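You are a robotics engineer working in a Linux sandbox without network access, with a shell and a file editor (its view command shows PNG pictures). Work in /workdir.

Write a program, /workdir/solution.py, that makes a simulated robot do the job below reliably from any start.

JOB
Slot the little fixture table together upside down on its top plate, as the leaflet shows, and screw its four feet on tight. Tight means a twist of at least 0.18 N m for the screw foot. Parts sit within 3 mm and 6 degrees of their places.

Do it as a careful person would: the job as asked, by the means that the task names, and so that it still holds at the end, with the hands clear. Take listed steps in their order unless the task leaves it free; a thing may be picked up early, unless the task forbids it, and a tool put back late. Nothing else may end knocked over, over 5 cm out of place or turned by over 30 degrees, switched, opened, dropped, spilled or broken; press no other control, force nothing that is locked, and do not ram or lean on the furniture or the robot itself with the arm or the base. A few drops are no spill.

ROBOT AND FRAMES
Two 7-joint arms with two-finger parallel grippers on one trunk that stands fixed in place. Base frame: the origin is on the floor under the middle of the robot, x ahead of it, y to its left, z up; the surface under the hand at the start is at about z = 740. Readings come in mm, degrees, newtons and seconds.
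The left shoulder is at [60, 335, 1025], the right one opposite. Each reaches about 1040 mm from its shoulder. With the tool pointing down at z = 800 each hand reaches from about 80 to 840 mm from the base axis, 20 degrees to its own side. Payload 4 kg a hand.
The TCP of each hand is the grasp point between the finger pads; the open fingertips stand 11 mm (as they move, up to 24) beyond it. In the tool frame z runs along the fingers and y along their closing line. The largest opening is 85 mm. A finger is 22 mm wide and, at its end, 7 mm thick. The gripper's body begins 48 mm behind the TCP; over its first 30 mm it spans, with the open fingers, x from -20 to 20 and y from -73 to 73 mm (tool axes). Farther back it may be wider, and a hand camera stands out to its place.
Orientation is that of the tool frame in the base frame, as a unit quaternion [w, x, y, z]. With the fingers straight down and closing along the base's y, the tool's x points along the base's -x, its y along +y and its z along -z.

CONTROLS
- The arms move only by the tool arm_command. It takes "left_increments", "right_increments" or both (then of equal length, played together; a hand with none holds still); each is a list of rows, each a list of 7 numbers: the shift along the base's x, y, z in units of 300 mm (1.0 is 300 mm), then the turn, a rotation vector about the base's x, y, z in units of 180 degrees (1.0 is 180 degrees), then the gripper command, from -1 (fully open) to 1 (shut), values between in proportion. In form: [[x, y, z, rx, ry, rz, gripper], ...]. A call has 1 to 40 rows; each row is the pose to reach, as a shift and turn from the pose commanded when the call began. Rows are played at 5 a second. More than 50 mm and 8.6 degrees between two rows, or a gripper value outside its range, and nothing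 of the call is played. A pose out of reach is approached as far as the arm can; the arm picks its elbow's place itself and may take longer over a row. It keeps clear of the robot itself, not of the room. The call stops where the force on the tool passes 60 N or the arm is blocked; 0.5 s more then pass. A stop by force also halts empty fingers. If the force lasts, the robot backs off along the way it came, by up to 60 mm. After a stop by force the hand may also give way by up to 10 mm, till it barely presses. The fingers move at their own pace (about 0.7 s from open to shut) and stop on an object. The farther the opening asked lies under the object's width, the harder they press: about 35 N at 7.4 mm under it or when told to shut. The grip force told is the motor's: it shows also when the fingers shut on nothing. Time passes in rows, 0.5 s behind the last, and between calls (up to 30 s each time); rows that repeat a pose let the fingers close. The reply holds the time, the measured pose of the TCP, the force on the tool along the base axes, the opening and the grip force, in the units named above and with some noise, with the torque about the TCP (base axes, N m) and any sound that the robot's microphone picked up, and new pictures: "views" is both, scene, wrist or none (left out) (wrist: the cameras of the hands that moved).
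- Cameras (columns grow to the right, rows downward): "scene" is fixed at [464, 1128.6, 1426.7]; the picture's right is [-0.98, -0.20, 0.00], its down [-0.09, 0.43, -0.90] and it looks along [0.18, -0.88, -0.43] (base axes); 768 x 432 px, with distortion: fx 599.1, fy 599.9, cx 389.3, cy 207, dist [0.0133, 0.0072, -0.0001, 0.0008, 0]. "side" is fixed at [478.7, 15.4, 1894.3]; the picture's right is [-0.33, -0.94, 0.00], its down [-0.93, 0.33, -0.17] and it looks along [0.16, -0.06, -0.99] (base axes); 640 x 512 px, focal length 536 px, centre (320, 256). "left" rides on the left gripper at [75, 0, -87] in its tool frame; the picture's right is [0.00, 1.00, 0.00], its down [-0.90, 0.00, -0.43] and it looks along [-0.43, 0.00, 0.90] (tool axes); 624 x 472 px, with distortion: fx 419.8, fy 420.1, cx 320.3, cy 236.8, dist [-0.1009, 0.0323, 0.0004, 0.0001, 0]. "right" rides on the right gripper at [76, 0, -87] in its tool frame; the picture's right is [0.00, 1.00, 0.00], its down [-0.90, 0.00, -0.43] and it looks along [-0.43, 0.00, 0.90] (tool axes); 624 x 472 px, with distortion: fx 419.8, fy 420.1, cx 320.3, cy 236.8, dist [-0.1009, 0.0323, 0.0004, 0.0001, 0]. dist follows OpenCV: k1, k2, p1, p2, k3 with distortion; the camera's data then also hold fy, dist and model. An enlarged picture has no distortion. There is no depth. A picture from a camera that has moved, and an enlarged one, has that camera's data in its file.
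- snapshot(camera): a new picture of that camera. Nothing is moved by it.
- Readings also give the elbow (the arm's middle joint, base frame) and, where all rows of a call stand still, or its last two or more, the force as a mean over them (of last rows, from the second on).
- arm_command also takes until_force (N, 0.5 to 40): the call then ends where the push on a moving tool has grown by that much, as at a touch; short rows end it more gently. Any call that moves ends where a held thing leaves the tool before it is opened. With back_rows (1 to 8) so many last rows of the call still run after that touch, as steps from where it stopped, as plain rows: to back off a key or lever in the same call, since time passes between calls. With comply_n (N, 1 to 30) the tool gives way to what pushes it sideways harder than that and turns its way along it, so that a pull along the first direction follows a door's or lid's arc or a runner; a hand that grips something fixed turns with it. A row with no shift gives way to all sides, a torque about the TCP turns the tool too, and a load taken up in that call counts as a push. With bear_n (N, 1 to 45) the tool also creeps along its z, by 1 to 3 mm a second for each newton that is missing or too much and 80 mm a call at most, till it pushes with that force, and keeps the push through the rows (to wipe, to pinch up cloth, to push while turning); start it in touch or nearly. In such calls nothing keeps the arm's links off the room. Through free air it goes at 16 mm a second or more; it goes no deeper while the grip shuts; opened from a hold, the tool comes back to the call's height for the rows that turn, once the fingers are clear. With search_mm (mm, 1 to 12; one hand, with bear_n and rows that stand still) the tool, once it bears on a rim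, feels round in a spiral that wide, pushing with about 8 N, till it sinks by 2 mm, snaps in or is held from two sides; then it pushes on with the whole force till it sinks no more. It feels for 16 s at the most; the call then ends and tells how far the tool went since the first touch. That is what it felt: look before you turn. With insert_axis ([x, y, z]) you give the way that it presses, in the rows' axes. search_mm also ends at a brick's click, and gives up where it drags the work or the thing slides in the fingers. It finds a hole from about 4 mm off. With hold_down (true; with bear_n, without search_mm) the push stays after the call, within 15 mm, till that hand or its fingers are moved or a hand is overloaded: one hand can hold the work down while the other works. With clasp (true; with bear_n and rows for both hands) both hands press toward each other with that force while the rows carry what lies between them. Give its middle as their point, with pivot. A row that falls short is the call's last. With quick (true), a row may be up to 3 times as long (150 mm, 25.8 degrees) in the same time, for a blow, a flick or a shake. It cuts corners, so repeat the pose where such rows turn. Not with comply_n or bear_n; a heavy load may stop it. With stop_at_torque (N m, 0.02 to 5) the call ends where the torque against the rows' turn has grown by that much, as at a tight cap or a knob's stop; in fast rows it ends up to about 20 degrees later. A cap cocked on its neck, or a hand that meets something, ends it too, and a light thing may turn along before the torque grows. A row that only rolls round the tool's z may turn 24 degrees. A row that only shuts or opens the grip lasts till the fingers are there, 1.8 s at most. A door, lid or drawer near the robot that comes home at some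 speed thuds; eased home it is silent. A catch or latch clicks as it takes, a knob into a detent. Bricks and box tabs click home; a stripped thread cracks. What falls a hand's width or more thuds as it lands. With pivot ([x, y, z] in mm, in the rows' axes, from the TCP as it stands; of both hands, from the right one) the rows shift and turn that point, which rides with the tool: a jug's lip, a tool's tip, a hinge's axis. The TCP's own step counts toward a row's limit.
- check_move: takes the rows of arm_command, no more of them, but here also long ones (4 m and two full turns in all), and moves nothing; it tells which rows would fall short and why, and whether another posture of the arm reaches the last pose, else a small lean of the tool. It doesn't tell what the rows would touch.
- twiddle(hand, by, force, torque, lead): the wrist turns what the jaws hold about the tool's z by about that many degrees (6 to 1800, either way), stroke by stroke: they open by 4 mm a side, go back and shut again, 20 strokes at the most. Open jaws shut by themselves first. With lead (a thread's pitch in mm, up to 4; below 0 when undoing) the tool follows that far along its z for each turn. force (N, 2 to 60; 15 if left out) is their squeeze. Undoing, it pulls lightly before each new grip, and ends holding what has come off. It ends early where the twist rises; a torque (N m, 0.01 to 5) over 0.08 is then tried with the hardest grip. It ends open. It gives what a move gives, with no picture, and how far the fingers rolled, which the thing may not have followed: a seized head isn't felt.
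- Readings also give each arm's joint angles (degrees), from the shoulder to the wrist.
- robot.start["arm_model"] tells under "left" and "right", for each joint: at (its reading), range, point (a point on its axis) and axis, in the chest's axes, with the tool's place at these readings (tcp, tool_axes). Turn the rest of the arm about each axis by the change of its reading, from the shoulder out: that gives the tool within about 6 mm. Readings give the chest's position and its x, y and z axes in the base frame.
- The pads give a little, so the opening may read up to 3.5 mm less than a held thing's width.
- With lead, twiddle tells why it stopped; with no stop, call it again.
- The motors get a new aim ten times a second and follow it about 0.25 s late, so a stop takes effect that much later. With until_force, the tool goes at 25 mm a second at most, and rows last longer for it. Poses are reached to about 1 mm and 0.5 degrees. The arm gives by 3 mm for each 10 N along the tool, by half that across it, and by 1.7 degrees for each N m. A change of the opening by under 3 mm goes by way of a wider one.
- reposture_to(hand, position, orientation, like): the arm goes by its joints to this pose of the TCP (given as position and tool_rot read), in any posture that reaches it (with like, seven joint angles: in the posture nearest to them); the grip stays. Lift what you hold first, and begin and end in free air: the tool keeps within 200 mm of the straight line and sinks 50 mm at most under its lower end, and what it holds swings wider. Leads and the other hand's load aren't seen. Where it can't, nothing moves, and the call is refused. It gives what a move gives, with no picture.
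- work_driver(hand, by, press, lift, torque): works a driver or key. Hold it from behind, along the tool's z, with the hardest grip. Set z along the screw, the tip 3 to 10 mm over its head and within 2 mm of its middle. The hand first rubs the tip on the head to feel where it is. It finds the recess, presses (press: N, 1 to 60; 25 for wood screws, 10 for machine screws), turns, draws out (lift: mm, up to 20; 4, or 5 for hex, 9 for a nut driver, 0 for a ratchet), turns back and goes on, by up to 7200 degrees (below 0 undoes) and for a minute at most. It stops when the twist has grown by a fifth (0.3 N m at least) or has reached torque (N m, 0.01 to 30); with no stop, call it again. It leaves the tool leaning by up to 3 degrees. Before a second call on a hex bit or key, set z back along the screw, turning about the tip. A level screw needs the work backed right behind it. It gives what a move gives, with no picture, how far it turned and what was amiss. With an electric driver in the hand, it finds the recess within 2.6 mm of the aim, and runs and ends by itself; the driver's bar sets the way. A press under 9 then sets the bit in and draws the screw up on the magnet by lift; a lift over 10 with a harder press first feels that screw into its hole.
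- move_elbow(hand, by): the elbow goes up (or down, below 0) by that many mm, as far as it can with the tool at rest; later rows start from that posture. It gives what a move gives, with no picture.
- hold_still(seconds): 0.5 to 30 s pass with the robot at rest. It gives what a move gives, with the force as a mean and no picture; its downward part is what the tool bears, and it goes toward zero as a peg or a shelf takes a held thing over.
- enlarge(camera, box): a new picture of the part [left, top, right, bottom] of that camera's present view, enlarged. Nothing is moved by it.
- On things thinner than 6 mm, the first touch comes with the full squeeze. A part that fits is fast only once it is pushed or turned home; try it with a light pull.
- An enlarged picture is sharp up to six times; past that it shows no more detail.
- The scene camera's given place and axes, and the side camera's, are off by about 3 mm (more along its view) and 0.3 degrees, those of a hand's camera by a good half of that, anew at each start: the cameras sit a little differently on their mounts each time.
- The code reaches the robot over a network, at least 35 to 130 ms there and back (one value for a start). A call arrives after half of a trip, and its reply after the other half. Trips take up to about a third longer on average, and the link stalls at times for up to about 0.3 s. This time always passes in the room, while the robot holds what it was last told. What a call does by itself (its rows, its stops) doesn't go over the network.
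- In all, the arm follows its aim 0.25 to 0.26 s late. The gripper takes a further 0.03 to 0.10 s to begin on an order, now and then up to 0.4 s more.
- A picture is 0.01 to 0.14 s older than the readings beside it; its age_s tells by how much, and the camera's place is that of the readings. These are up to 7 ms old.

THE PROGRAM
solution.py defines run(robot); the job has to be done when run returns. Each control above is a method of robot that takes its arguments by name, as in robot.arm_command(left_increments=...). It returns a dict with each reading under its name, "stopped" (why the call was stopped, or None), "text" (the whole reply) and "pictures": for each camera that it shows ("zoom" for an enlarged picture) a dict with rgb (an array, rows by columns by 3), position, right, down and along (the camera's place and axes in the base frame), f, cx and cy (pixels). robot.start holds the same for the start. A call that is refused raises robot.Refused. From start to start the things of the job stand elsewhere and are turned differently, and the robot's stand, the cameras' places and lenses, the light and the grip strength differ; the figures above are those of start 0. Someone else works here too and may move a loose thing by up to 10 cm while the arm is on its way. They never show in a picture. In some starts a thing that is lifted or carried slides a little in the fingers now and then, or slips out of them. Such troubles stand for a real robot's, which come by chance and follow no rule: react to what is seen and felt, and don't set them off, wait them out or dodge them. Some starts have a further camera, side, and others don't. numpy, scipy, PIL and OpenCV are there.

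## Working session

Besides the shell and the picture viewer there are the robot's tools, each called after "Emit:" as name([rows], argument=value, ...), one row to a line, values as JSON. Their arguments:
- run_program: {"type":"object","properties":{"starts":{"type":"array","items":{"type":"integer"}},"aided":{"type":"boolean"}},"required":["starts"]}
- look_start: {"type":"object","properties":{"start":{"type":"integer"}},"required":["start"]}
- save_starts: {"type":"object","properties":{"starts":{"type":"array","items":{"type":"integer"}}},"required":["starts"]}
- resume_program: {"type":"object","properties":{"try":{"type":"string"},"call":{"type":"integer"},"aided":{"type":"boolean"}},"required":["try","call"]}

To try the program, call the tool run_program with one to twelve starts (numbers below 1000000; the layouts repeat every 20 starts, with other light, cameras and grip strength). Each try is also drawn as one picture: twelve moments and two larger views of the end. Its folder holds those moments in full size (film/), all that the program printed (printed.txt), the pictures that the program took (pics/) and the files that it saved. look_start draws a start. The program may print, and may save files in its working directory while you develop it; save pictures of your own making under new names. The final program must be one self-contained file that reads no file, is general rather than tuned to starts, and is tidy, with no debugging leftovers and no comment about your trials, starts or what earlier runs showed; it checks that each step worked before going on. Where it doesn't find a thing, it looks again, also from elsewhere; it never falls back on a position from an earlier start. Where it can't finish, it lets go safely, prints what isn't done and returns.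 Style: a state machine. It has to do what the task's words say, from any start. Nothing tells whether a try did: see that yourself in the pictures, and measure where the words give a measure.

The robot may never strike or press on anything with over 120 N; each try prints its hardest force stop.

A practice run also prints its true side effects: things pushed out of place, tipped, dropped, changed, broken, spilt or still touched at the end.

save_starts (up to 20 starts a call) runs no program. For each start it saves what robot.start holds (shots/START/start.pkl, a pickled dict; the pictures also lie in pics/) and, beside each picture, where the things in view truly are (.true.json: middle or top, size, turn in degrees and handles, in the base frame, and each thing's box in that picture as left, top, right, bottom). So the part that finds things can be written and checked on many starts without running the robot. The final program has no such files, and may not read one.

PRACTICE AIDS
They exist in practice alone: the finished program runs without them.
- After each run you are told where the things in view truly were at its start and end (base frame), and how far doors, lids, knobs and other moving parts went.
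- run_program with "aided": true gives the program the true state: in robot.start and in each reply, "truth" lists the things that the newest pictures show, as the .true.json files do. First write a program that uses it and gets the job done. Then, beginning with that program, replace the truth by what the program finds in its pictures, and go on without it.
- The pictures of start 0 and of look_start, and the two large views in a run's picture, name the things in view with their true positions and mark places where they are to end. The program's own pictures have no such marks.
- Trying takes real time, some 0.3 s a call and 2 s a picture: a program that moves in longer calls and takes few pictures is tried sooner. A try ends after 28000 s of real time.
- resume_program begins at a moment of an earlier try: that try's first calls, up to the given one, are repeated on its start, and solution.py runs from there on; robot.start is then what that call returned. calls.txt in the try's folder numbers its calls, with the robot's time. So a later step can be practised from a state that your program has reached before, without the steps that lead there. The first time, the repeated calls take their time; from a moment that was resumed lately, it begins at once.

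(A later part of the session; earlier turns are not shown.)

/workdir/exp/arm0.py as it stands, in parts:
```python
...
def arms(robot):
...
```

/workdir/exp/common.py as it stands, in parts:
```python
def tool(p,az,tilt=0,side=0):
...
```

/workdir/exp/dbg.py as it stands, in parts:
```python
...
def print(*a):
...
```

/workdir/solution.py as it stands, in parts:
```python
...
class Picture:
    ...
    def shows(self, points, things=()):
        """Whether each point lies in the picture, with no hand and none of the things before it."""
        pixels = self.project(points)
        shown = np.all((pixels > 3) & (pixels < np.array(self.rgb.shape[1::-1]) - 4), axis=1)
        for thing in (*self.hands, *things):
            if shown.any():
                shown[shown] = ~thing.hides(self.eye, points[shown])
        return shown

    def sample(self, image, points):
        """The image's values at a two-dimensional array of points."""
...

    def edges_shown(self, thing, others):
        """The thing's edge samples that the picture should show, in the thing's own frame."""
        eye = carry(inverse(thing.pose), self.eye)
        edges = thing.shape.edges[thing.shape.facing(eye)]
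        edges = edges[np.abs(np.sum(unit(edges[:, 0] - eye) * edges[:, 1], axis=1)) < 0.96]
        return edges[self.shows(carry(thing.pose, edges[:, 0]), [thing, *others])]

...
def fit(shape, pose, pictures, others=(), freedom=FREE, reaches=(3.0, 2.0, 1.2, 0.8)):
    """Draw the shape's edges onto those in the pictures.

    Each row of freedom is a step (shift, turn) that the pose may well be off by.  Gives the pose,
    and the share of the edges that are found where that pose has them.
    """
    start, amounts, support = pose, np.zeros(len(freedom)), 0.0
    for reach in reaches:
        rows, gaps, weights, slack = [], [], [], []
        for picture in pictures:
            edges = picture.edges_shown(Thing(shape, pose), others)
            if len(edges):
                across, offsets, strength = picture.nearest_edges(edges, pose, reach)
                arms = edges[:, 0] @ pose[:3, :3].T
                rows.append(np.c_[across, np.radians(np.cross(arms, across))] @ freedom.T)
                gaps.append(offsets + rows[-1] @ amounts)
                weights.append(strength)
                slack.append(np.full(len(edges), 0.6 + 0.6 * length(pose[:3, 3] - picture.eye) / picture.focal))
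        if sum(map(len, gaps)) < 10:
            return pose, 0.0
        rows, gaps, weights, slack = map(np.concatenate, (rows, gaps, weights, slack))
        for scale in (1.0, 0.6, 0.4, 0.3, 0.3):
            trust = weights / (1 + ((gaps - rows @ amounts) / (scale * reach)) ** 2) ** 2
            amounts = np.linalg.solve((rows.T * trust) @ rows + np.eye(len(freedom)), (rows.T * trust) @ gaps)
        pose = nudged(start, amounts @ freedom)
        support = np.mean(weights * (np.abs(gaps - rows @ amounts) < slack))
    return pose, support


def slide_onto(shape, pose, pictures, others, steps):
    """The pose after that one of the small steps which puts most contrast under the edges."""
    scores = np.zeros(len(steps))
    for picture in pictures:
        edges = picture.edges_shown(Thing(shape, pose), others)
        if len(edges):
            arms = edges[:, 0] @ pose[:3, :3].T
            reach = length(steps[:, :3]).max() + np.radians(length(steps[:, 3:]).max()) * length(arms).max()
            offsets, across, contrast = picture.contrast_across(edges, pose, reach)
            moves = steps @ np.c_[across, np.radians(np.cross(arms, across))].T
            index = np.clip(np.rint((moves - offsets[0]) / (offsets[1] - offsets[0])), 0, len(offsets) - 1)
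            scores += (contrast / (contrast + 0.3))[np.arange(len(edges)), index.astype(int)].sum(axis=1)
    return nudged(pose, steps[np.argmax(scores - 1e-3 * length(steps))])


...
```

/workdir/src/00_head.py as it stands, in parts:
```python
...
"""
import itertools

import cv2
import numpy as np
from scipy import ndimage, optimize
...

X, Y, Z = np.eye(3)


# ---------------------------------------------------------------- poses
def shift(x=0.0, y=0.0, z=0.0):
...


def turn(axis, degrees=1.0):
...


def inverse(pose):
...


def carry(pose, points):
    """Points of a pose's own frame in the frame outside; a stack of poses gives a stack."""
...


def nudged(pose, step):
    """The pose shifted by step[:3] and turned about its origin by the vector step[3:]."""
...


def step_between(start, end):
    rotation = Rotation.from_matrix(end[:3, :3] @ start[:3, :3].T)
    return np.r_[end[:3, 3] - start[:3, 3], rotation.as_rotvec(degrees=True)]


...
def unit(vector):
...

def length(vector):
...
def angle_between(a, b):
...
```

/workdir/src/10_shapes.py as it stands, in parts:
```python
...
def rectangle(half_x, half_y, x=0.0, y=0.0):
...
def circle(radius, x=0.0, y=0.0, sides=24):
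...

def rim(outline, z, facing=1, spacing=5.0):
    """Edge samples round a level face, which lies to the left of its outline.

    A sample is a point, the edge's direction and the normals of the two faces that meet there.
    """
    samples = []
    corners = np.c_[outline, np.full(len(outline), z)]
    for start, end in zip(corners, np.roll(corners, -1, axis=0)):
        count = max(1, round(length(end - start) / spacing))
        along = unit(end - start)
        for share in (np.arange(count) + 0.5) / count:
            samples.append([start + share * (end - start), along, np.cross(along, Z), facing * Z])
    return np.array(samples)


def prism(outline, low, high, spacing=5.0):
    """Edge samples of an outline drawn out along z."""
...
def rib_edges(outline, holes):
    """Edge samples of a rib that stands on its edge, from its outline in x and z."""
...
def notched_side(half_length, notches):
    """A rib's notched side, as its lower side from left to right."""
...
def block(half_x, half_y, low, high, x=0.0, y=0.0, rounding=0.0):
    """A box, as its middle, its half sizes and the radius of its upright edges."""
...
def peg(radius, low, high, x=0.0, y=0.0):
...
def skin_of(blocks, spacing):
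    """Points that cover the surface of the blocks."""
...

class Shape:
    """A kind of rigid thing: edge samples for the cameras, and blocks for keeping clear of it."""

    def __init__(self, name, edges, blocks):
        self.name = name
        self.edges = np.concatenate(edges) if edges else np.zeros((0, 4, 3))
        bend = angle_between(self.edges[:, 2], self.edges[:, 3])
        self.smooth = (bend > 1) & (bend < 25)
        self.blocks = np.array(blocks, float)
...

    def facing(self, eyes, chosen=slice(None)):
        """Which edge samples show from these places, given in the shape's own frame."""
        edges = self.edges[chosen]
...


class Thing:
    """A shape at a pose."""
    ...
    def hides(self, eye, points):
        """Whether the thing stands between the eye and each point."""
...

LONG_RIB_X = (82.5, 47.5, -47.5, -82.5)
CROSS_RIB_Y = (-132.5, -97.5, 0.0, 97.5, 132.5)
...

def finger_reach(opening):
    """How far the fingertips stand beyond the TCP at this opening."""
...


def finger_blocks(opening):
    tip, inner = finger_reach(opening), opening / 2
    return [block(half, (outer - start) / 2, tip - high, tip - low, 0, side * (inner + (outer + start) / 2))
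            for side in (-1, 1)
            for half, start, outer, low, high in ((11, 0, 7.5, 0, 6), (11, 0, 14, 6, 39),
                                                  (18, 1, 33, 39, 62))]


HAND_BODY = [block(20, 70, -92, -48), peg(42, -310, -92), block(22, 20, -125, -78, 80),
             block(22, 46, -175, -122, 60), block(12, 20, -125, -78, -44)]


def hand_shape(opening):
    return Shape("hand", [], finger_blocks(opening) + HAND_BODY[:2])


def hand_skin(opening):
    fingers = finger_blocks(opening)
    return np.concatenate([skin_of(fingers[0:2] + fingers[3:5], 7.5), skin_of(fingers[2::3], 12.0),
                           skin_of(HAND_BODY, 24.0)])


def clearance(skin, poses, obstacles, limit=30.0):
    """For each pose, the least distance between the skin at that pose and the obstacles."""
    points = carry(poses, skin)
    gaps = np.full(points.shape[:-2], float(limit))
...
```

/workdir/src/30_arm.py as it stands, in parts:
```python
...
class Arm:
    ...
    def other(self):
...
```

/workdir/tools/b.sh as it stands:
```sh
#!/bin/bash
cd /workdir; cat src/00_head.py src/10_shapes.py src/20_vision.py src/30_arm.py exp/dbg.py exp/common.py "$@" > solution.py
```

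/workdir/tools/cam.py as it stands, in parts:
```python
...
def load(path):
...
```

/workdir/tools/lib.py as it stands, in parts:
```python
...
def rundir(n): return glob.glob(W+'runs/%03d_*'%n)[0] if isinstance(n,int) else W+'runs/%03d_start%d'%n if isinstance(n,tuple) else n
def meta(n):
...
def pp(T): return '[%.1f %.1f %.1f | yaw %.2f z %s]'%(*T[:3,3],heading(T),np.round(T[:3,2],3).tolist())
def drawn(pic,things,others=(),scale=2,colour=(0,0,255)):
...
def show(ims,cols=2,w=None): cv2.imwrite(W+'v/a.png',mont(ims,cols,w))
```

View /workdir/v/a.png

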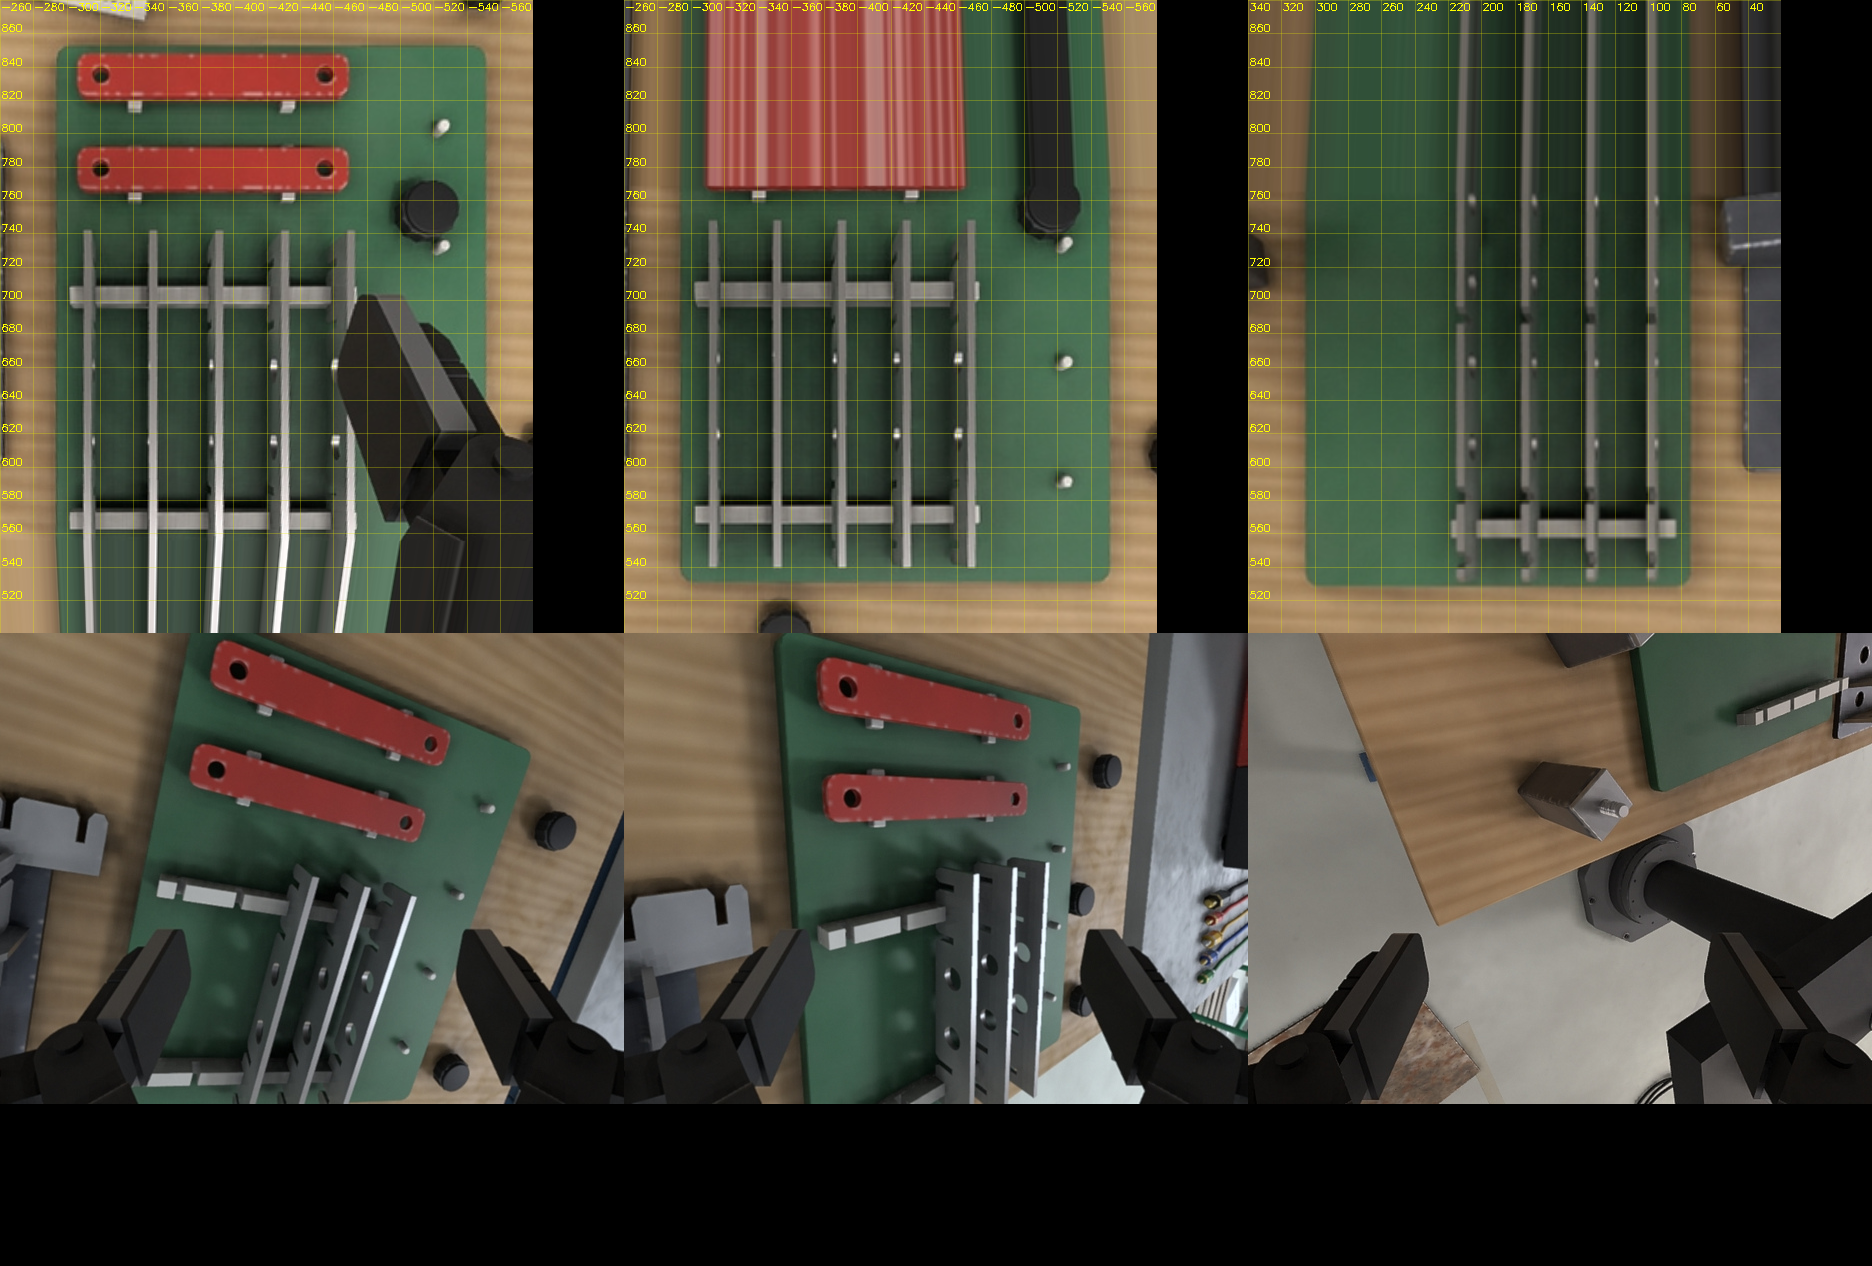

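```bash
cd /workdir && python3 - <<'E'
s=open('src/00_head.py').read()
s=s.replace("import itertools\n","import itertools\nfrom collections import namedtuple\nfrom functools import cached_property, lru_cache\n")
s=s.replace("X, Y, Z = np.eye(3)\n","X, Y, Z = np.eye(3)\nBENCH_HEIGHT = 740.0\n")
s=s.replace('''def step_between''','''def raised(pose, height):
    return shift(z=height) @ pose


def step_between''')
open('src/00_head.py','w').write(s)

s=open('src/10_shapes.py').read()
a=s.index('class Shape'); b=s.index('    def facing(')
s=s[:a]+'''def rests(base, period, step, tilts=()):
    """One way of lying: for each heading, the turns of the tilts that it may take on uneven ground."""
    return [np.array([turn(Z, yaw) @ turn(Y, tilt) @ base for tilt in (0, *tilts, *np.negative(tilts))])
            for yaw in np.arange(0, period, step)]


class Shape:
    """A kind of rigid thing.

    Edge samples are for the cameras and blocks for keeping clear of it.  The points of its spine
    show one of its colours from all sides.
    """

    def __init__(self, name, edges, blocks, colours=(), spine=((0, 0, 0),), ways_to_lie=()):
        self.name = name
        self.edges = np.concatenate(edges) if edges else np.zeros((0, 4, 3))
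        bend = angle_between(self.edges[:, 2], self.edges[:, 3])
        self.smooth = (bend > 1) & (bend < 35)
        self.blocks = np.array(blocks, float)
        self.low = (self.blocks[:, :3] - self.blocks[:, 3:6]).min(axis=0)
        self.high = (self.blocks[:, :3] + self.blocks[:, 3:6]).max(axis=0)
        self.colours = colours
        self.spine = np.array(spine, float)
        self.ways_to_lie = ways_to_lie

    @lru_cache(maxsize=32)
    def skin(self, spacing=8.0):
        return skin_of(self.blocks, spacing)

    def corners(self, margin=0.0):
        return np.array(list(itertools.product(*zip(self.low - margin, self.high + margin))))

'''+s[b:]
a=s.index('LONG_RIB_X ='); b=s.index('def finger_reach')
s=s[:a]+'''HIDDEN, WOOD, GREEN, RED, BLACK, GREY, WHITE = range(7)
STEEL = (BLACK, GREY, WHITE)
UPRIGHT = np.eye(4)
SLIGHT_TILTS = (2, 4, 7, 10, 14, 19)
STEEP_TILTS = (5, 10, 17, 25, 34, 44)
LONG_RIB_X = (82.5, 47.5, -47.5, -82.5)
CROSS_RIB_Y = (132.5, 97.5, 0.0, -97.5, -132.5)
CORNERS = ((65, -115), (65, 115), (-65, -115), (-65, 115))
SLOTS = list(itertools.product(LONG_RIB_X, (-65.4, 65.4)))
HOLES = list(itertools.product((-64.5, -21.5, 21.5, 64.5), (-115, -69, -23, 23, 69, 115)))
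TAB = np.array([[-12, -18], [-12, -21.7], [-10.2, -23.5], [10.2, -23.5], [12, -21.7], [12, -18]])
RIB_RESTS = [way for roll in (0, 90, -90) for way in rests(turn(X, roll), 180, 2, SLIGHT_TILTS)]

PLATE = Shape(
    "top plate",
    [rim(rectangle(100, 150), 0, spacing=12)[:, [0, 1, 3, 3]]]
    + [rim(rectangle(4.3, 15.6, *at), 0, spacing=3) for at in SLOTS]
    + [rim(rectangle(2.2, 12.5, *at)[::-1], 0, spacing=4) for at in SLOTS]
    + [rim(circle(8, *at, sides=12)[::-1], 0) for at in HOLES],
    [block(100, 150, -6, 0)], (BLACK, GREY))
LONG_RIB = Shape(
    "long rib",
    rib_edges([[-144, -18], *TAB - [65, 0], *TAB + [65, 0], [144, -18],
               *-notched_side(144, CROSS_RIB_Y[::-1])], (-69, -23, 23, 69)),
    [block(144, 2, -18, -0.3), block(12, 2, -23.5, -18, -65), block(12, 2, -23.5, -18, 65)]
    + [block(half, 2, -0.3, 18, side * x) for side in (-1, 1)
       for x, half in ((48.75, 46.45), (115, 15.2), (139.4, 4.6))],
    STEEL, [(x, 0, z) for x in (-120, -85, -46, 46, 85, 120) for z in (-10, 10)], RIB_RESTS)
CROSS_RIB = Shape(
    "cross rib",
    rib_edges([*notched_side(94, LONG_RIB_X[::-1]), [94, 18], [-94, 18]], (-21.5, 21.5)),
    [block(94, 2, 0.3, 18), block(45.2, 2, -18, 0.3)]
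    + [block(half, 2, -18, 0.3, side * x) for side in (-1, 1) for x, half in ((65, 15.2), (89.4, 4.6))],
    STEEL, [(x, 0, z) for x in (-70, -38, 0, 38, 70) for z in (-10, 10)], RIB_RESTS)
LEG = Shape(
    "stub leg",
    [prism(rounded(15, 15, 2), -40, 40), prism(circle(4, sides=12), 40, 58, 3.0)],
    [block(15, 15, -40, 40), peg(4, 40, 58)],
    STEEL, [(side, side, z) for side in (-7, 7) for z in (-30, 0, 30)],
    rests(UPRIGHT, 90, 11.25) + rests(turn(Y, 90), 360, 7.5, STEEP_TILTS))
BAR = Shape(
    "tie bar",
    [prism(rounded(78, 12, 6), -3, 3)]
    + [rim(circle(4.75, x, sides=16)[::-1], 3 * side, side)[:, [0, 1, 3, 3]]
       for x in (-65, 65) for side in (1, -1)],
    [block(78, 12, -3, 3, rounding=5)],
    (RED,), [(x, 0, 0) for x in (-54, -27, 0, 27, 54)],
    rests(UPRIGHT, 180, 3, SLIGHT_TILTS + (26, 34)) + rests(turn(X, 90), 180, 3, SLIGHT_TILTS))
FOOT = Shape(
    "screw foot",
    [prism(circle(9, sides=12), -10, -6), prism(circle(16.7), -6, 6, 2.0), rim(circle(15), 9)],
    [peg(9, -10, -6), peg(17, -6, 6), peg(15, 6, 9)],
    (BLACK,), [(x, y, 0) for x, y in circle(10, sides=6)],
    [way for pitch in (0, 180, 90, -90) for way in rests(turn(Y, pitch), 180, 30, (12, 26, 42))])
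LONG_RACK = Shape(
    "long rib rack",
    [rim(rectangle(150, 115), 0, spacing=10)[:, [0, 1, 3, 3]]],
    [block(150, 115, -12, 0)] + [block(5, 64, 0, 20, x, -42.5) for x in (-117, 117)], (GREEN,))
CROSS_RACK = Shape(
    "cross rib rack",
    [rim(rectangle(160, 128), 0, spacing=10)[:, [0, 1, 3, 3]]],
    [block(160, 128, -12, 0)] + [block(5, 82, 0, 18, x, 36) for x in (-120, 10)]
    + [peg(3, 0, 13, x, -100) for x in (-100, -30, 40, 110)]
    + [block(17, 4, 0, 7, x, y) for x in (83, 137) for y in (-9, 81)], (GREEN,))
LEAFLET = Shape(
    "leaflet",
    [rim(rectangle(148.5, 210, 148.5), 0, spacing=8)],
    [block(148.5, 210, -40, 0, 148.5)], (WHITE,),
    [(x, y, 0) for x in (7, 40) for y in (-203, -110, 110, 203)])
LEAFLET_LEAN = shift(z=4) @ turn(Y, -60)
RACKED = {LONG_RACK: [(LONG_RIB, shift(0, y, 26)) for y in (-95, -60, -25, 10)],
          CROSS_RACK: [(CROSS_RIB, shift(-55, y, 22)) for y in (106, 71, 36, 1, -34)]
          + [(BAR, shift(x, 36, 10) @ turn(Z, 90)) for x in (83, 137)]}


'''+s[b:]
s=s.replace('''def rim(''','''def rounded(half_x, half_y, radius):
    angles = np.radians(np.add.outer((180, 270, 0, 90), (0, 30, 60, 90)))
    middles = rectangle(half_x - radius, half_y - radius)[:, None]
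    return (middles + radius * np.stack([np.cos(angles), np.sin(angles)], axis=-1)).reshape(-1, 2)


def rim(''')
a=s.index('def finger_blocks'); b=s.index('def clearance')
s=s[:a]+'''def finger_blocks(opening):
    """Tips, fingers, knuckles and the links behind them, in pairs."""
    tip, inner = finger_reach(opening), opening / 2
    return [block(half, (outer - start) / 2, tip - high, tip - low, 0, side * (inner + (outer + start) / 2))
            for half, start, outer, low, high in ((11, 0, 7.5, 0, 6), (11, 0, 14, 6, 39), (18, 1, 33, 39, 62),
                                                  (19, 10, max(64 - inner, 33), 56, 72))
            for side in (-1, 1)]


HAND_BODY = [block(20, 70, -92, -48), peg(44, -340, -92), block(22, 20, -125, -78, 80),
             block(22, 46, -175, -122, 60), block(12, 20, -125, -78, -44)]


def hand_shape(opening):
    return Shape("hand", [], finger_blocks(opening) + HAND_BODY)


@lru_cache(maxsize=None)
def hand_skin(opening):
    fingers = finger_blocks(opening)
    return np.concatenate([skin_of(fingers[:2], 4.0), skin_of(fingers[2:4], 7.5), skin_of(fingers[4:], 17.0),
                           skin_of(HAND_BODY, 30.0)])


'''+s[b:]
open('src/10_shapes.py','w').write(s)
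E
cat > src/20_vision.py <<'E'

# ---------------------------------------------------------------- pictures

FLAT = np.diag([10.0, 10.0, 0.01, 0.001, 0.001, 10.0])
FREE = np.diag([10.0, 10.0, 10.0, 10.0, 10.0, 10.0])
WOOD_RGB = np.array([170, 135, 98], np.float32)
TONE_UNIT = 1e-4
DIRECTIONS = 8


class Picture:
    """An undistorted picture from a hand's camera, with the hands that may be in it."""

    def __init__(self, data, arm):
        self.rgb = data["rgb"]
        self.size = np.array(self.rgb.shape[1::-1])
        self.focal = data["f"]
        self.centre = np.array([data["cx"], data["cy"]]) - 0.5
        self.arm = arm
        self.tool = arm.pose
        self.hands = [Thing(Shape("hand", [], finger_blocks(arm.width) + HAND_BODY[:1]), arm.pose),
                      Thing(hand_shape(arm.other.width), arm.other.pose)]
        smooth = cv2.GaussianBlur(self.rgb.astype(np.float32), (0, 0), 0.7)
        self.tones = (np.log(smooth + 20.0) / TONE_UNIT).astype(np.uint16)

    @property
    def pose(self):
        return self.tool @ self.arm.mount

    @property
    def eye(self):
        return self.pose[:3, 3]

    @cached_property
    def colours(self):
        """The name of each pixel's colour, with the bench's wood as the white balance."""
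        rgb = cv2.GaussianBlur(self.rgb.astype(np.float32), (0, 0), 1.0) * WOOD_RGB / self.arm.wood
        red, green, blue = np.moveaxis(np.log(rgb + 8.0), -1, 0)
        colours = np.select(
            [red - green > 0.5, (red - green < -0.14) & (blue - green < -0.07), red - blue > 0.36,
             rgb[..., 1] < 62, rgb[..., 1] > 150],
            [RED, GREEN, WOOD, BLACK, WHITE], GREY).astype(np.uint8)
        for hand in self.hands:
            for box in hand.shape.blocks:
                corners = carry(hand.pose, Shape("block", [], [box]).corners())
                if ((corners - self.eye) @ self.pose[:3, 2]).min() > 10:
                    cv2.fillConvexPoly(colours, cv2.convexHull(self.project(corners).astype(np.int32)), HIDDEN)
        colours[[0, -1]] = colours[:, [0, -1]] = HIDDEN
        return colours

    def project(self, points):
        local = (points - self.eye) @ self.pose[:3, :3]
        return local[..., :2] / np.maximum(local[..., 2:], 1.0) * self.focal + self.centre

    def shows(self, points, things=()):
        """Whether each point lies in the picture, with no hand and none of the things before it."""
        pixels = self.project(points)
        shown = np.all((pixels > 3) & (pixels < self.size - 4), axis=1)
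        for thing in (*self.hands, *things):
            if shown.any():
                shown[shown] = ~thing.hides(self.eye, points[shown])
        return shown

    def colour_at(self, points):
        pixels = np.clip(self.project(points) + 0.5, 0, self.size - 1).astype(np.int32)
        return self.colours[pixels[..., 1], pixels[..., 0]]

    def edges_shown(self, thing, others):
        """The thing's edge samples that the picture should show, in the thing's own frame."""
        eye = carry(inverse(thing.pose), self.eye)
        edges = thing.shape.edges[thing.shape.facing(eye)]
        edges = edges[np.abs(np.sum(unit(edges[:, 0] - eye) * edges[:, 1], axis=1)) < 0.96]
        return edges[self.shows(carry(thing.pose, edges[:, 0]), [thing, *others])]

    def contrast_across(self, edges, pose, reach):
        """Contrast along a short line across each edge sample.

        Gives the offsets along the lines, how far a step of the pose takes each sample along its
        line, and the contrasts.
        """
        points, along = carry(pose, edges[:, 0]), edges[:, 1] @ pose[:3, :3].T
        across = unit(np.cross(along, points - self.eye))
        pixel = max(np.median(length(points - self.eye)) / self.focal, reach / 16, 0.25)
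        steps = int(np.ceil(max(reach / pixel, 1.5) * 2)) + 2
        offsets = np.arange(-steps, steps + 1) * pixel / 2
        lines = points[:, None] + offsets[:, None] * across[:, None]
        tones = sum(cv2.remap(self.tones, self.project(lines + k * along[:, None]).astype(np.float32), None,
                              cv2.INTER_LINEAR, borderMode=cv2.BORDER_REPLICATE) * (TONE_UNIT / 3)
                    for k in (-0.8, 0, 0.8))
        levers = np.c_[across, np.radians(np.cross(points - pose[:3, 3], across))]
        return offsets[2:-2], levers, length(tones[:, 4:] - tones[:, :-4])

    def nearest_edges(self, thing, others, reach):
        """For the thing's edge samples: (levers, offsets of the picture's edges, their strengths)."""
        edges = self.edges_shown(thing, others)
        if not len(edges):
            return np.zeros((0, 6)), np.zeros(0), np.zeros(0)
        offsets, levers, contrast = self.contrast_across(edges, thing.pose, reach)
        before, here, after = contrast[:, :-2], contrast[:, 1:-1], contrast[:, 2:]
        strength = np.where((here >= before) & (here > after), here ** 2 / (here ** 2 + 0.1 ** 2), 0)
        best = np.argmax(strength * np.exp(-(offsets[1:-1] / offsets[-1]) ** 2), axis=1)
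        before, here, after, strength = (values[np.arange(len(best)), best]
                                         for values in (before, here, after, strength))
        fine = np.clip((after - before) / np.maximum(4 * here - 2 * before - 2 * after, 1e-6), -0.5, 0.5)
        return levers, offsets[best + 1] + fine * (offsets[1] - offsets[0]), strength

    def edge_maps(self, distance):
        """How near each pixel lies to an edge of each direction, shrunk to a millimetre a pixel."""
        scale = min(1.0, distance / self.focal)
        tones = cv2.resize(self.tones * np.float32(TONE_UNIT), None, fx=scale, fy=scale,
                           interpolation=cv2.INTER_AREA)
        along_x, along_y = (cv2.Sobel(tones, cv2.CV_32F, *order) / 8 for order in ((1, 0), (0, 1)))
        doubled = np.sum((along_x + 1j * along_y) ** 2, axis=-1)
        doubled /= np.abs(doubled) + 0.045 ** 2
        maps = [np.maximum((-doubled * np.exp(-2j * np.pi * k / DIRECTIONS)).real, 0).astype(np.float32) ** 2
                for k in range(DIRECTIONS)]
        return scale, np.stack([cv2.GaussianBlur(cv2.dilate(layer, np.ones((3, 3))), (0, 0), 1.2)
                                for layer in maps], axis=-1)


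def colour_share(pictures, points, colours, axis=()):
    """In what share of their views the points show one of the colours; 0 where there is no view."""
    right = seen = 0
    for picture in pictures:
        found = picture.colour_at(points)
        right = right + np.isin(found, colours).sum(axis=axis)
        seen = seen + (found != HIDDEN).sum(axis=axis)
    return right / np.maximum(seen, 1)


def settle(rows, gaps, weights, amounts, reach):
    """Small amounts for which rows @ amounts meets the gaps, with no heed to those far out."""
    for scale in (1.0, 0.6, 0.4, 0.3, 0.3):
        trusted = rows.T * weights / (1 + ((gaps - rows @ amounts) / (scale * reach)) ** 2) ** 2
        amounts = np.linalg.solve(trusted @ rows + np.eye(len(amounts)), trusted @ gaps)
    return amounts


def fit(shape, pose, pictures, others=(), freedom=FREE, reaches=(3.0, 2.0, 1.2, 0.8)):
    """Draw the shape's edges onto those in the pictures.

    Each row of freedom is a step (shift, turn) that the pose may well be off by.  Gives the pose,
    and the share of the edges that are found where that pose has them.
    """
    start, amounts, support = pose, np.zeros(len(freedom)), 0.0
    for reach in reaches:
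        found = [picture.nearest_edges(Thing(shape, pose), others, reach) for picture in pictures]
        levers, offsets, weights = map(np.concatenate, zip(*found))
        if len(offsets) < 10:
            return pose, 0.0
        slack = np.repeat([0.6 + 0.6 * length(pose[:3, 3] - picture.eye) / picture.focal for picture in pictures],
                          [len(each[1]) for each in found])
        rows = levers @ freedom.T
        gaps = offsets + rows @ amounts
        amounts = settle(rows, gaps, weights, amounts, reach)
        pose = nudged(start, amounts @ freedom)
        support = np.mean(weights * (np.abs(gaps - rows @ amounts) < slack))
    return pose, support


def slide_onto(shape, pose, pictures, others, steps):
    """The pose after that one of the small steps which puts most contrast under the edges."""
    scores = np.zeros(len(steps))
    for picture in pictures:
        edges = picture.edges_shown(Thing(shape, pose), others)
        if len(edges):
            swing = np.radians(length(steps[:, 3:]).max()) * length(edges[:, 0]).max()
            offsets, levers, contrast = picture.contrast_across(edges, pose, length(steps[:, :3]).max() + swing)
            index = (steps @ levers.T - offsets[0]) / (offsets[1] - offsets[0]) + 0.5
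            index = np.clip(index, 0, len(offsets) - 1).astype(np.int32)
            scores += (contrast / (contrast + 0.2))[np.arange(len(edges)), index].sum(axis=1)
    return nudged(pose, steps[np.argmax(scores - 1e-3 * length(steps))])


def grid_of_steps(spans, counts):
    """All sums of the steps in spans, each taken from minus to plus itself."""
    return np.array(list(itertools.product(*(np.linspace(-1, 1, count) for count in counts)))) @ spans


def flat_steps(span, turn_span):
    return grid_of_steps(np.diag([span, span, 0, 0, 0, turn_span])[[0, 1, 5]], (15, 15, 9))


def in_batches(function, poses, size=4000):
    return np.concatenate([function(poses[first:first + size]) for first in range(0, len(poses), size)] or [[]])


def likeness(shape, poses, pictures, samples):
    """For each of many poses, how well so many of the shape's edge samples meet the pictures' edges."""
    chosen = np.random.default_rng(0).permutation(len(shape.edges))[:samples]
    edges = shape.edges[chosen]
    ends = np.r_[edges[:, 0], edges[:, 0] + edges[:, 1]]
    ends = np.c_[ends, np.ones(len(ends))].astype(np.float32).T
    sums = np.zeros((len(poses), 2))

    def meet(batch):
        local = (inverse(picture.pose) @ batch)[:, :3].astype(np.float32)
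        x, y, depth = np.moveaxis(local @ ends, 1, 0)
        pixels = (x + 1j * y) * (picture.focal / np.maximum(depth, 1)) + complex(*picture.centre + 0.5)
        at, ahead = np.split(pixels, 2, axis=1)
        layer = np.rint(np.angle(ahead - at) * (DIRECTIONS / np.pi)).astype(np.int32) % DIRECTIONS
        column, row = np.clip(at.real, 0, picture.size[0] - 1), np.clip(at.imag, 0, picture.size[1] - 1)
        shown = (shape.facing(-np.einsum("nij,ni->nj", local[..., :3], local[..., 3]), chosen)
                 & (picture.colours[row.astype(np.int32), column.astype(np.int32)] != HIDDEN))
        met = maps[np.minimum(row * scale, len(maps) - 1).astype(np.int32),
                   np.minimum(column * scale, maps.shape[1] - 1).astype(np.int32), layer]
        return np.c_[(met * shown).sum(axis=1), shown.sum(axis=1)]

    for picture in pictures:
        in_view = picture.colour_at(poses[:, :3, 3]) != HIDDEN
        if in_view.any():
            scale, maps = picture.edge_maps(np.median(length(poses[in_view, :3, 3] - picture.eye)))
            sums[in_view] += in_batches(meet, poses[in_view])
    return sums[:, 0] / (sums[:, 1] + 0.2 * len(chosen))


def best_poses(shape, poses, pictures, count):
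    """So many of the poses, unlike each other, at which the shape best matches the pictures."""
    share = in_batches(lambda batch: colour_share(pictures, carry(batch, shape.spine), shape.colours, -1), poses)
    poses, share = poses[share > 0.6], share[share > 0.6]
    for samples, keep in ((36, 8000), (240, 2000)):
        order = np.argsort(-likeness(shape, poses, pictures, samples) * share)[:keep]
        poses, share = poses[order], share[order]
    best = []
    while len(poses) and len(best) < count:
        best.append(poses[0].astype(float))
        poses = poses[(length(poses[:, :3, 3] - poses[0, :3, 3]) > 12)
                      | (angle_between(poses[:, :3, 2], poses[0, :3, 2]) > 50)]
    return best

E
cat > src/40_bench.py <<'E'

# ---------------------------------------------------------------- what lies on the bench

CELL = 4.0
MAP_X, MAP_Y = np.arange(380, 1120, CELL), np.arange(-780, 781, CELL)
MAP = np.stack(np.meshgrid(MAP_X, MAP_Y, [BENCH_HEIGHT], indexing="ij"), axis=-1)[:, :, 0]
SURE = 0.45


def cell_of(points):
    """The index of each point's cell in a flattened map."""
    rows, columns = np.moveaxis(np.rint((points[..., :2] - MAP[0, 0, :2]) / CELL).astype(np.int32), -1, 0)
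    return np.clip(rows, 0, len(MAP_X) - 1) * len(MAP_Y) + np.clip(columns, 0, len(MAP_Y) - 1)


def relief(things):
    """A map of how high the things stand."""
    heights = np.full(MAP.shape[:2], BENCH_HEIGHT, np.float32)
    for thing in things:
        points = carry(thing.pose, thing.shape.skin(0.7 * CELL))
        np.maximum.at(heights.ravel(), cell_of(points), points[:, 2].astype(np.float32))
    return heights


def resting_poses(shape, cells, heights):
    """The poses at which the shape would come to rest with its middle over each of the cells."""
    probes = shape.skin(12.0)
    poses = []
    for turns in shape.ways_to_lie:
        lows = np.empty((len(turns), len(cells)), np.float32)
        for low, points in zip(lows, carry(turns, probes)):
            points = points[np.argsort(points[:, 2])]
            steps = np.trunc(points[:, :2] / CELL).astype(np.int32) @ [len(MAP_Y), 1]
            steps, lowest = np.unique(steps, return_index=True)
            low[:] = (heights.take(steps[:, None] + cells, mode="clip") - points[lowest, 2:]).max(axis=0)
        resting = turns.astype(np.float32)[lows.argmin(axis=0)]
        resting[:, :3, 3] = np.c_[MAP.reshape(-1, 3)[cells, :2], lows.min(axis=0)]
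        poses.append(resting[resting[:, 2, 3] < BENCH_HEIGHT + 125])
    return np.concatenate(poses)


def judge(shape, pose, pictures, others, freedom=FREE):
    """Fit the shape; gives the pose and how well edges and colours bear it out."""
    pose, support = fit(shape, pose, pictures, others, freedom, (4.0, 3.0, 2.0, 1.2, 0.8))
    return pose, support * min(1.0, 0.2 + colour_share(pictures, carry(pose, shape.spine), shape.colours, -1))


def search(shape, pictures, others, area, wanted=1):
    """Up to so many things of this shape, lying anyhow in the area of the map, as (pose, score)."""
    heights = relief(others)
    cells = np.flatnonzero(area & (heights < BENCH_HEIGHT + 115))
    ground = np.c_[MAP.reshape(-1, 3)[cells, :2], heights.ravel()[cells]]
    shares = [colour_share(pictures, ground + lift * Z, shape.colours) for lift in range(3, 60, 7)]
    poses = resting_poses(shape, cells[np.max(shares, axis=0) > 0.7], heights)
    judged = [judge(shape, pose, pictures, others) for pose in best_poses(shape, poses, pictures, 6 + 10 * wanted)]
    found, others = [], list(others)
    for pose, score in sorted(judged, key=lambda each: -each[1]):
        if score > SURE and clearance(shape.spine, pose, others) > -1:
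            found.append((pose, score))
            others.append(Thing(shape, pose))
    return found[:wanted]


def find_board(shape, pictures, others):
    """The pose of a flat board on the bench, from the patch that it makes on the wood; or None."""
    top = MAP - shape.low[2] * Z
    own, wood = (colour_share(pictures, top, colours).astype(np.float32) for colours in (shape.colours, [WOOD]))
    own[relief(others) > BENCH_HEIGHT] = -1
    ticks = np.arange(-54, 55) * CELL
    around = np.stack(np.meshgrid(ticks, ticks, [0], indexing="ij"), axis=-1)[:, :, 0]
    guesses = []
    for yaw in range(-90, 90, 2):
        out = (np.abs(carry(turn(Z, -yaw), around)) - shape.high)[..., :2].max(axis=-1)
        inside, brim, outside = (np.float32(zone / zone.sum())
                                 for zone in (out < 0, abs(out + 6) < 6, abs(out - 8) < 6))
        scores = cv2.filter2D(own, -1, inside) + cv2.filter2D(wood, -1, 2 * outside - brim - inside)
        guesses.append((scores.max(), shift(*top.reshape(-1, 3)[scores.argmax()]) @ turn(Z, yaw)))
    pose = slide_onto(shape, max(guesses, key=lambda guess: guess[0])[1], pictures, others, flat_steps(8, 3))
    pose, support = fit(shape, pose, pictures, others, FLAT)
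    return pose if support > 0.2 else None


def find_leaflet(pictures, others):
    """The leaflet on its stand, or None."""
    white = colour_share(pictures, MAP + 8 * Z, [WHITE]) > 0.5
    spots = MAP[ndimage.binary_dilation(white, iterations=2) & ~ndimage.binary_erosion(white, iterations=2)]
    poses = np.array([turn(Z, yaw) @ LEAFLET_LEAN for yaw in np.arange(-45, 45, 1.5)])
    poses = np.repeat(poses[None], len(spots), axis=0)
    poses[..., :3, 3] += spots[:, None]
    judged = [judge(LEAFLET, pose, pictures, others, FLAT)
              for pose in best_poses(LEAFLET, poses.reshape(-1, 4, 4), pictures, 4)]
    pose, score = max(judged, key=lambda each: each[1], default=(None, 0.0))
    return Thing(LEAFLET, pose) if score > 0.25 else None


def calibrate(arms, plate, pictures, others):
    """Set the cameras' mounts so that all pictures agree on the plate; gives the plate's pose.

    Unknown are the plate's pose, both mounts, and a small error in the tool's pose in each picture.
    """
    mounts = [arm.mount for arm in arms]
    spreads = np.array([[10, 10, 0.3, 0.01, 0.01, 10]] + [[4, 4, 4, 0.5, 0.5, 0.5]] * 2
                       + [[0.3, 0.3, 0.3, 0.1, 0.1, 0.1]] * len(pictures))
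    amounts = np.zeros(spreads.size)
    rows, gaps, weights = [], [], []
    for number, picture in enumerate(pictures):
        seen = slide_onto(PLATE, plate, [picture], others, flat_steps(5, 0.6))
        seen, support = fit(PLATE, seen, [picture], others, FREE, (2.0, 1.5, 1.0, 1.0))
        levers, offsets, strengths = picture.nearest_edges(Thing(PLATE, seen), others, 1.0)
        row = np.zeros((len(levers), *spreads.shape))
        row[:, 0] = levers
        for unknown, pivot, axes in ((1 + arms.index(picture.arm), picture.eye, picture.tool[:3, :3]),
                                     (3 + number, picture.tool[:3, 3], np.eye(3))):
            swing = levers[:, 3:] + np.radians(np.cross(seen[:3, 3] - pivot, levers[:, :3]))
            row[:, unknown] = -np.c_[levers[:, :3] @ axes, swing @ axes]
        rows.append((row * spreads).reshape(len(levers), spreads.size))
        gaps.append(offsets + levers @ step_between(plate, seen))
        weights.append(strengths * (support > 0.6))
    for reach in (8.0, 2.0):
        amounts = settle(*map(np.concatenate, (rows, gaps, weights)), amounts, reach)
    steps = amounts.reshape(spreads.shape) * spreads
    for arm, mount, step in zip(arms, mounts, steps[1:]):
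        arm.mount = nudged(mount, step)
    return nudged(plate, steps[0])


def wood_colour(pictures):
    """The colour in which these pictures of one camera show the bench's wood."""
    rgb = np.concatenate([picture.rgb[::6, ::6].reshape(-1, 3) for picture in pictures]) + np.float32(1)
    red, green, blue = np.log(rgb).T
    warm = (red - blue > 0.22) & (abs(red - green - 0.2) < 0.25) & (green - blue > 0.15)
    return np.median(rgb[warm], axis=0) if warm.any() else WOOD_RGB

E
cat >> tools/lib.py <<'E'
import json,time,types
def pics(n,only=None):
    out={}; arms={s:types.SimpleNamespace(name=s,mount=None,wood=WOOD_RGB) for s in ('left','right')}
    arms['left'].other,arms['right'].other=arms['right'],arms['left']
    M=[m for m in meta(n) if m[0]=='pic']
    for kind,k,d in M:
        a=arms[d['arm']]; (a.width,a.pose),(a.other.width,a.other.pose)=d['hands']; a.mount=inverse(a.pose)@d['pose']; a.wood=d.get('wood',WOOD_RGB)
        if only is None or k in only:
            d['rgb']=cv2.imread(rundir(n)+'/p%d.jpg'%k)[:,:,::-1].copy()
            out[k]=Picture(d,a); out[k].n=k
    return out
PAL=np.array([[80,0,80],[90,140,190],[60,160,40],[0,0,220],[0,0,0],[130,130,130],[255,255,255]],np.uint8)
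def truth(start): return json.load(open(W+'shots/%d/pics/000_scene.true.json'%(start%20)))['things']
E
cat > exp/t1.py <<'E'
exec(open('/workdir/tools/lib.py').read())
ims=[]
for st in (20,21,26,31):
    P=list(pics((19,st)).values()); arms=[P[0].arm,P[-1].arm]
    for a in arms: a.wood=wood_colour([p for p in P if p.arm is a])
    t=time.time(); things=[]
    for sh in (PLATE,CROSS_RACK,LONG_RACK):
        p=find_board(sh,P,things)
        if sh is PLATE: p=calibrate(arms,p,P,[])
        print(sh.name,pp(p),fit(sh,p,P,things,FLAT)[1]); things.append(Thing(sh,p))
        for s2,q in RACKED.get(sh,[]):
            r,s=judge(s2,slide_onto(s2,p@q,P,things,flat_steps(4,1)),P,things,FLAT); things.append(Thing(s2,r))
    print('t',time.time()-t); l=find_leaflet(P,things); print(pp(l.pose),judge(LEAFLET,l.pose,P,things,FLAT)[1],time.time()-t); things.append(l)
    wood=colour_share(P,MAP,[WOOD])>.5; area=np.outer(wood.mean(1)>.1,wood.mean(0)>.05)
    SURE=.3
    for sh in (LEG,FOOT):
        f=search(sh,P,things,area,6)
        for p,s in f: print(sh.name,pp(p),'%.2f'%s)
        things+=[Thing(sh,p) for p,s in f[:4]]; print(time.time()-t)
    ims+=[drawn(P[3],things,scale=1),PAL[P[3].colours],drawn(P[10],things,scale=1),PAL[P[10].colours]]
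show(ims,4,480)
E
python3 exp/t1.py
```

```text
top plate [702.1 -109.8 746.0 | yaw -0.10 z [0.0, 0.0, 1.0]] 0.9155386546172736
cross rib rack [692.6 -421.2 752.0 | yaw -0.15 z [-0.0, 0.0, 1.0]] 0.7903732785140019
long rib rack [682.8 189.0 752.0 | yaw 0.13 z [-0.0, -0.0, 1.0]] 0.7525064110662925
t 3.105339288711548
[918.5 -140.5 744.0 | yaw -12.42 z [-0.846, 0.186, 0.5]] 0.8993125748156816 5.67905855178833
stub leg [728.9 346.8 780.3 | yaw 7.94 z [-0.019, 0.021, 1.0]] 0.79
stub leg [910.3 208.9 782.1 | yaw 46.51 z [-0.043, -0.009, 0.999]] 0.76
stub leg [942.7 -184.1 851.8 | yaw 36.22 z [-0.525, -0.444, -0.726]] 0.68
stub leg [745.5 15.4 763.5 | yaw 162.96 z [0.111, -0.994, -0.014]] 0.64
stub leg [935.1 -231.7 863.0 | yaw -31.07 z [-0.588, 0.371, -0.719]] 0.61
stub leg [912.4 -312.7 844.8 | yaw -53.74 z [-0.428, 0.579, -0.694]] 0.60
13.117361545562744
screw foot [607.3 -593.4 748.2 | yaw 149.98 z [0.011, 0.002, 1.0]] 0.84
screw foot [751.1 -508.8 761.4 | yaw 151.74 z [-0.034, -0.017, 0.999]] 0.84
screw foot [895.9 -550.8 749.3 | yaw 59.40 z [-0.03, 0.015, 0.999]] 0.81
screw foot [498.7 -355.5 749.1 | yaw 90.65 z [0.024, 0.004, 1.0]] 0.77
screw foot [1043.6 -705.1 753.1 | yaw 90.19 z [-0.005, -0.722, 0.692]] 0.45
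screw foot [722.3 17.6 775.6 | yaw -179.15 z [-0.988, -0.08, -0.13]] 0.43
16.174619913101196
top plate [702.0 38.5 746.1 | yaw 0.05 z [0.0, 0.0, 1.0]] 0.9063230855957843
cross rib rack [693.5 -273.2 752.0 | yaw -0.01 z [-0.0, -0.0, 1.0]] 0.7416254696738497
long rib rack [674.1 383.7 752.0 | yaw 2.42 z [0.0, -0.0, 1.0]] 0.7179700337518781
t 3.1428093910217285
[907.2 88.3 744.0 | yaw 13.23 z [-0.843, -0.198, 0.5]] 0.9138812187970019 6.1963050365448
stub leg [564.7 194.8 778.1 | yaw 32.30 z [-0.015, -0.025, 1.0]] 0.74
stub leg [597.9 433.2 791.7 | yaw 15.26 z [-0.032, 0.04, 0.999]] 0.74
stub leg [754.2 184.5 761.4 | yaw 124.25 z [-0.103, -0.995, -0.014]] 0.69
stub leg [953.7 -41.0 833.5 | yaw 19.29 z [-0.015, -0.022, 1.0]] 0.64
stub leg [499.3 457.2 777.8 | yaw 60.38 z [-0.039, -0.009, 0.999]] 0.62
stub leg [957.0 19.4 844.3 | yaw -57.97 z [-0.449, 0.766, -0.46]] 0.61
13.642228603363037
screw foot [591.9 -34.0 749.1 | yaw 119.95 z [-0.22, 0.039, 0.975]] 0.73
screw foot [504.1 -369.9 748.6 | yaw 148.41 z [0.064, 0.03, 0.997]] 0.71
screw foot [882.7 -241.4 749.5 | yaw 119.56 z [0.005, 0.008, 1.0]] 0.70
screw foot [847.7 -417.1 756.0 | yaw -136.68 z [0.005, 1.0, -0.019]] 0.53
screw foot [508.8 458.4 755.6 | yaw 0.54 z [-0.709, 0.052, 0.703]] 0.39
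screw foot [603.7 -33.7 762.8 | yaw 1.45 z [0.78, 0.025, 0.625]] 0.34
17.233863353729248
top plate [752.8 88.0 746.0 | yaw -0.01 z [0.0, -0.0, 1.0]] 0.9140558299618702
cross rib rack [742.4 -223.7 752.0 | yaw 0.04 z [-0.0, -0.0, 1.0]] 0.8369400052970493
long rib rack [743.4 404.6 752.0 | yaw 1.07 z [0.0, -0.0, 1.0]] 0.6659088955067148
t 3.114013195037842
[970.9 196.6 744.0 | yaw -11.10 z [-0.85, 0.167, 0.5]] 0.8412522014976443 5.985450744628906
stub leg [867.1 567.8 779.0 | yaw 31.86 z [-0.02, -0.018, 1.0]] 0.81
stub leg [734.3 235.9 785.1 | yaw 56.23 z [-0.021, 0.013, 1.0]] 0.79
stub leg [723.3 517.0 791.6 | yaw 45.11 z [-0.028, -0.052, 0.998]] 0.79
stub leg [592.6 513.9 788.6 | yaw 33.65 z [-0.024, 0.007, 1.0]] 0.75
stub leg [967.7 50.7 828.0 | yaw -7.35 z [0.71, -0.132, 0.692]] 0.73
stub leg [974.5 100.0 829.8 | yaw -109.41 z [-0.147, -0.985, 0.088]] 0.68
12.77222990989685
screw foot [773.6 -56.5 755.7 | yaw 120.49 z [-0.038, -0.026, 0.999]] 0.80
screw foot [670.6 -73.7 750.1 | yaw 31.78 z [-0.096, -0.076, 0.992]] 0.80
screw foot [709.1 -388.7 748.7 | yaw 147.81 z [-0.006, 0.007, 1.0]] 0.78
screw foot [651.2 -384.4 749.6 | yaw 59.62 z [-0.065, 0.055, 0.996]] 0.77
screw foot [959.6 32.0 812.1 | yaw -60.46 z [0.452, -0.591, -0.668]] 0.58
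screw foot [964.2 56.9 812.3 | yaw -121.16 z [0.384, 0.805, -0.452]] 0.49
16.456130504608154
top plate [700.7 -60.7 746.0 | yaw 0.01 z [0.0, 0.0, 1.0]] 0.9164757274859674
cross rib rack [699.6 -378.0 752.0 | yaw -3.28 z [-0.0, -0.0, 1.0]] 0.8252143831111743
long rib rack [681.6 239.2 752.0 | yaw -0.04 z [0.0, 0.0, 1.0]] 0.6343747318130206
t 3.098115921020508
[911.8 -38.7 744.0 | yaw -1.16 z [-0.866, 0.017, 0.5]] 0.9223728755840603 5.595250129699707
stub leg [717.9 17.9 783.8 | yaw -6.65 z [-0.006, -0.009, 1.0]] 0.88
stub leg [631.6 386.7 779.2 | yaw 10.64 z [-0.004, -0.033, 0.999]] 0.79
stub leg [857.7 69.1 753.8 | yaw -146.81 z [0.473, -0.881, 0.001]] 0.75
stub leg [948.1 -114.4 851.3 | yaw -58.95 z [-0.375, 0.63, -0.68]] 0.71
stub leg [923.0 -198.7 808.8 | yaw -149.59 z [0.034, 0.999, -0.024]] 0.70
stub leg [858.2 8.0 756.9 | yaw -177.25 z [0.891, -0.452, -0.035]] 0.67
12.40579891204834
screw foot [724.7 -558.1 748.5 | yaw 150.53 z [0.042, 0.032, 0.999]] 0.77
screw foot [644.6 -530.7 750.1 | yaw 60.31 z [0.005, -0.04, 0.999]] 0.76
screw foot [603.2 -228.8 747.0 | yaw 90.80 z [0.01, -0.097, 0.995]] 0.65
screw foot [603.9 -237.9 765.9 | yaw 88.62 z [-0.021, 0.589, 0.808]] 0.41
screw foot [968.9 -659.0 758.4 | yaw 90.15 z [-0.003, -0.747, 0.665]] 0.37
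screw foot [1000.6 -659.4 757.9 | yaw 89.45 z [0.003, -0.742, 0.67]] 0.34
16.049376964569092
```

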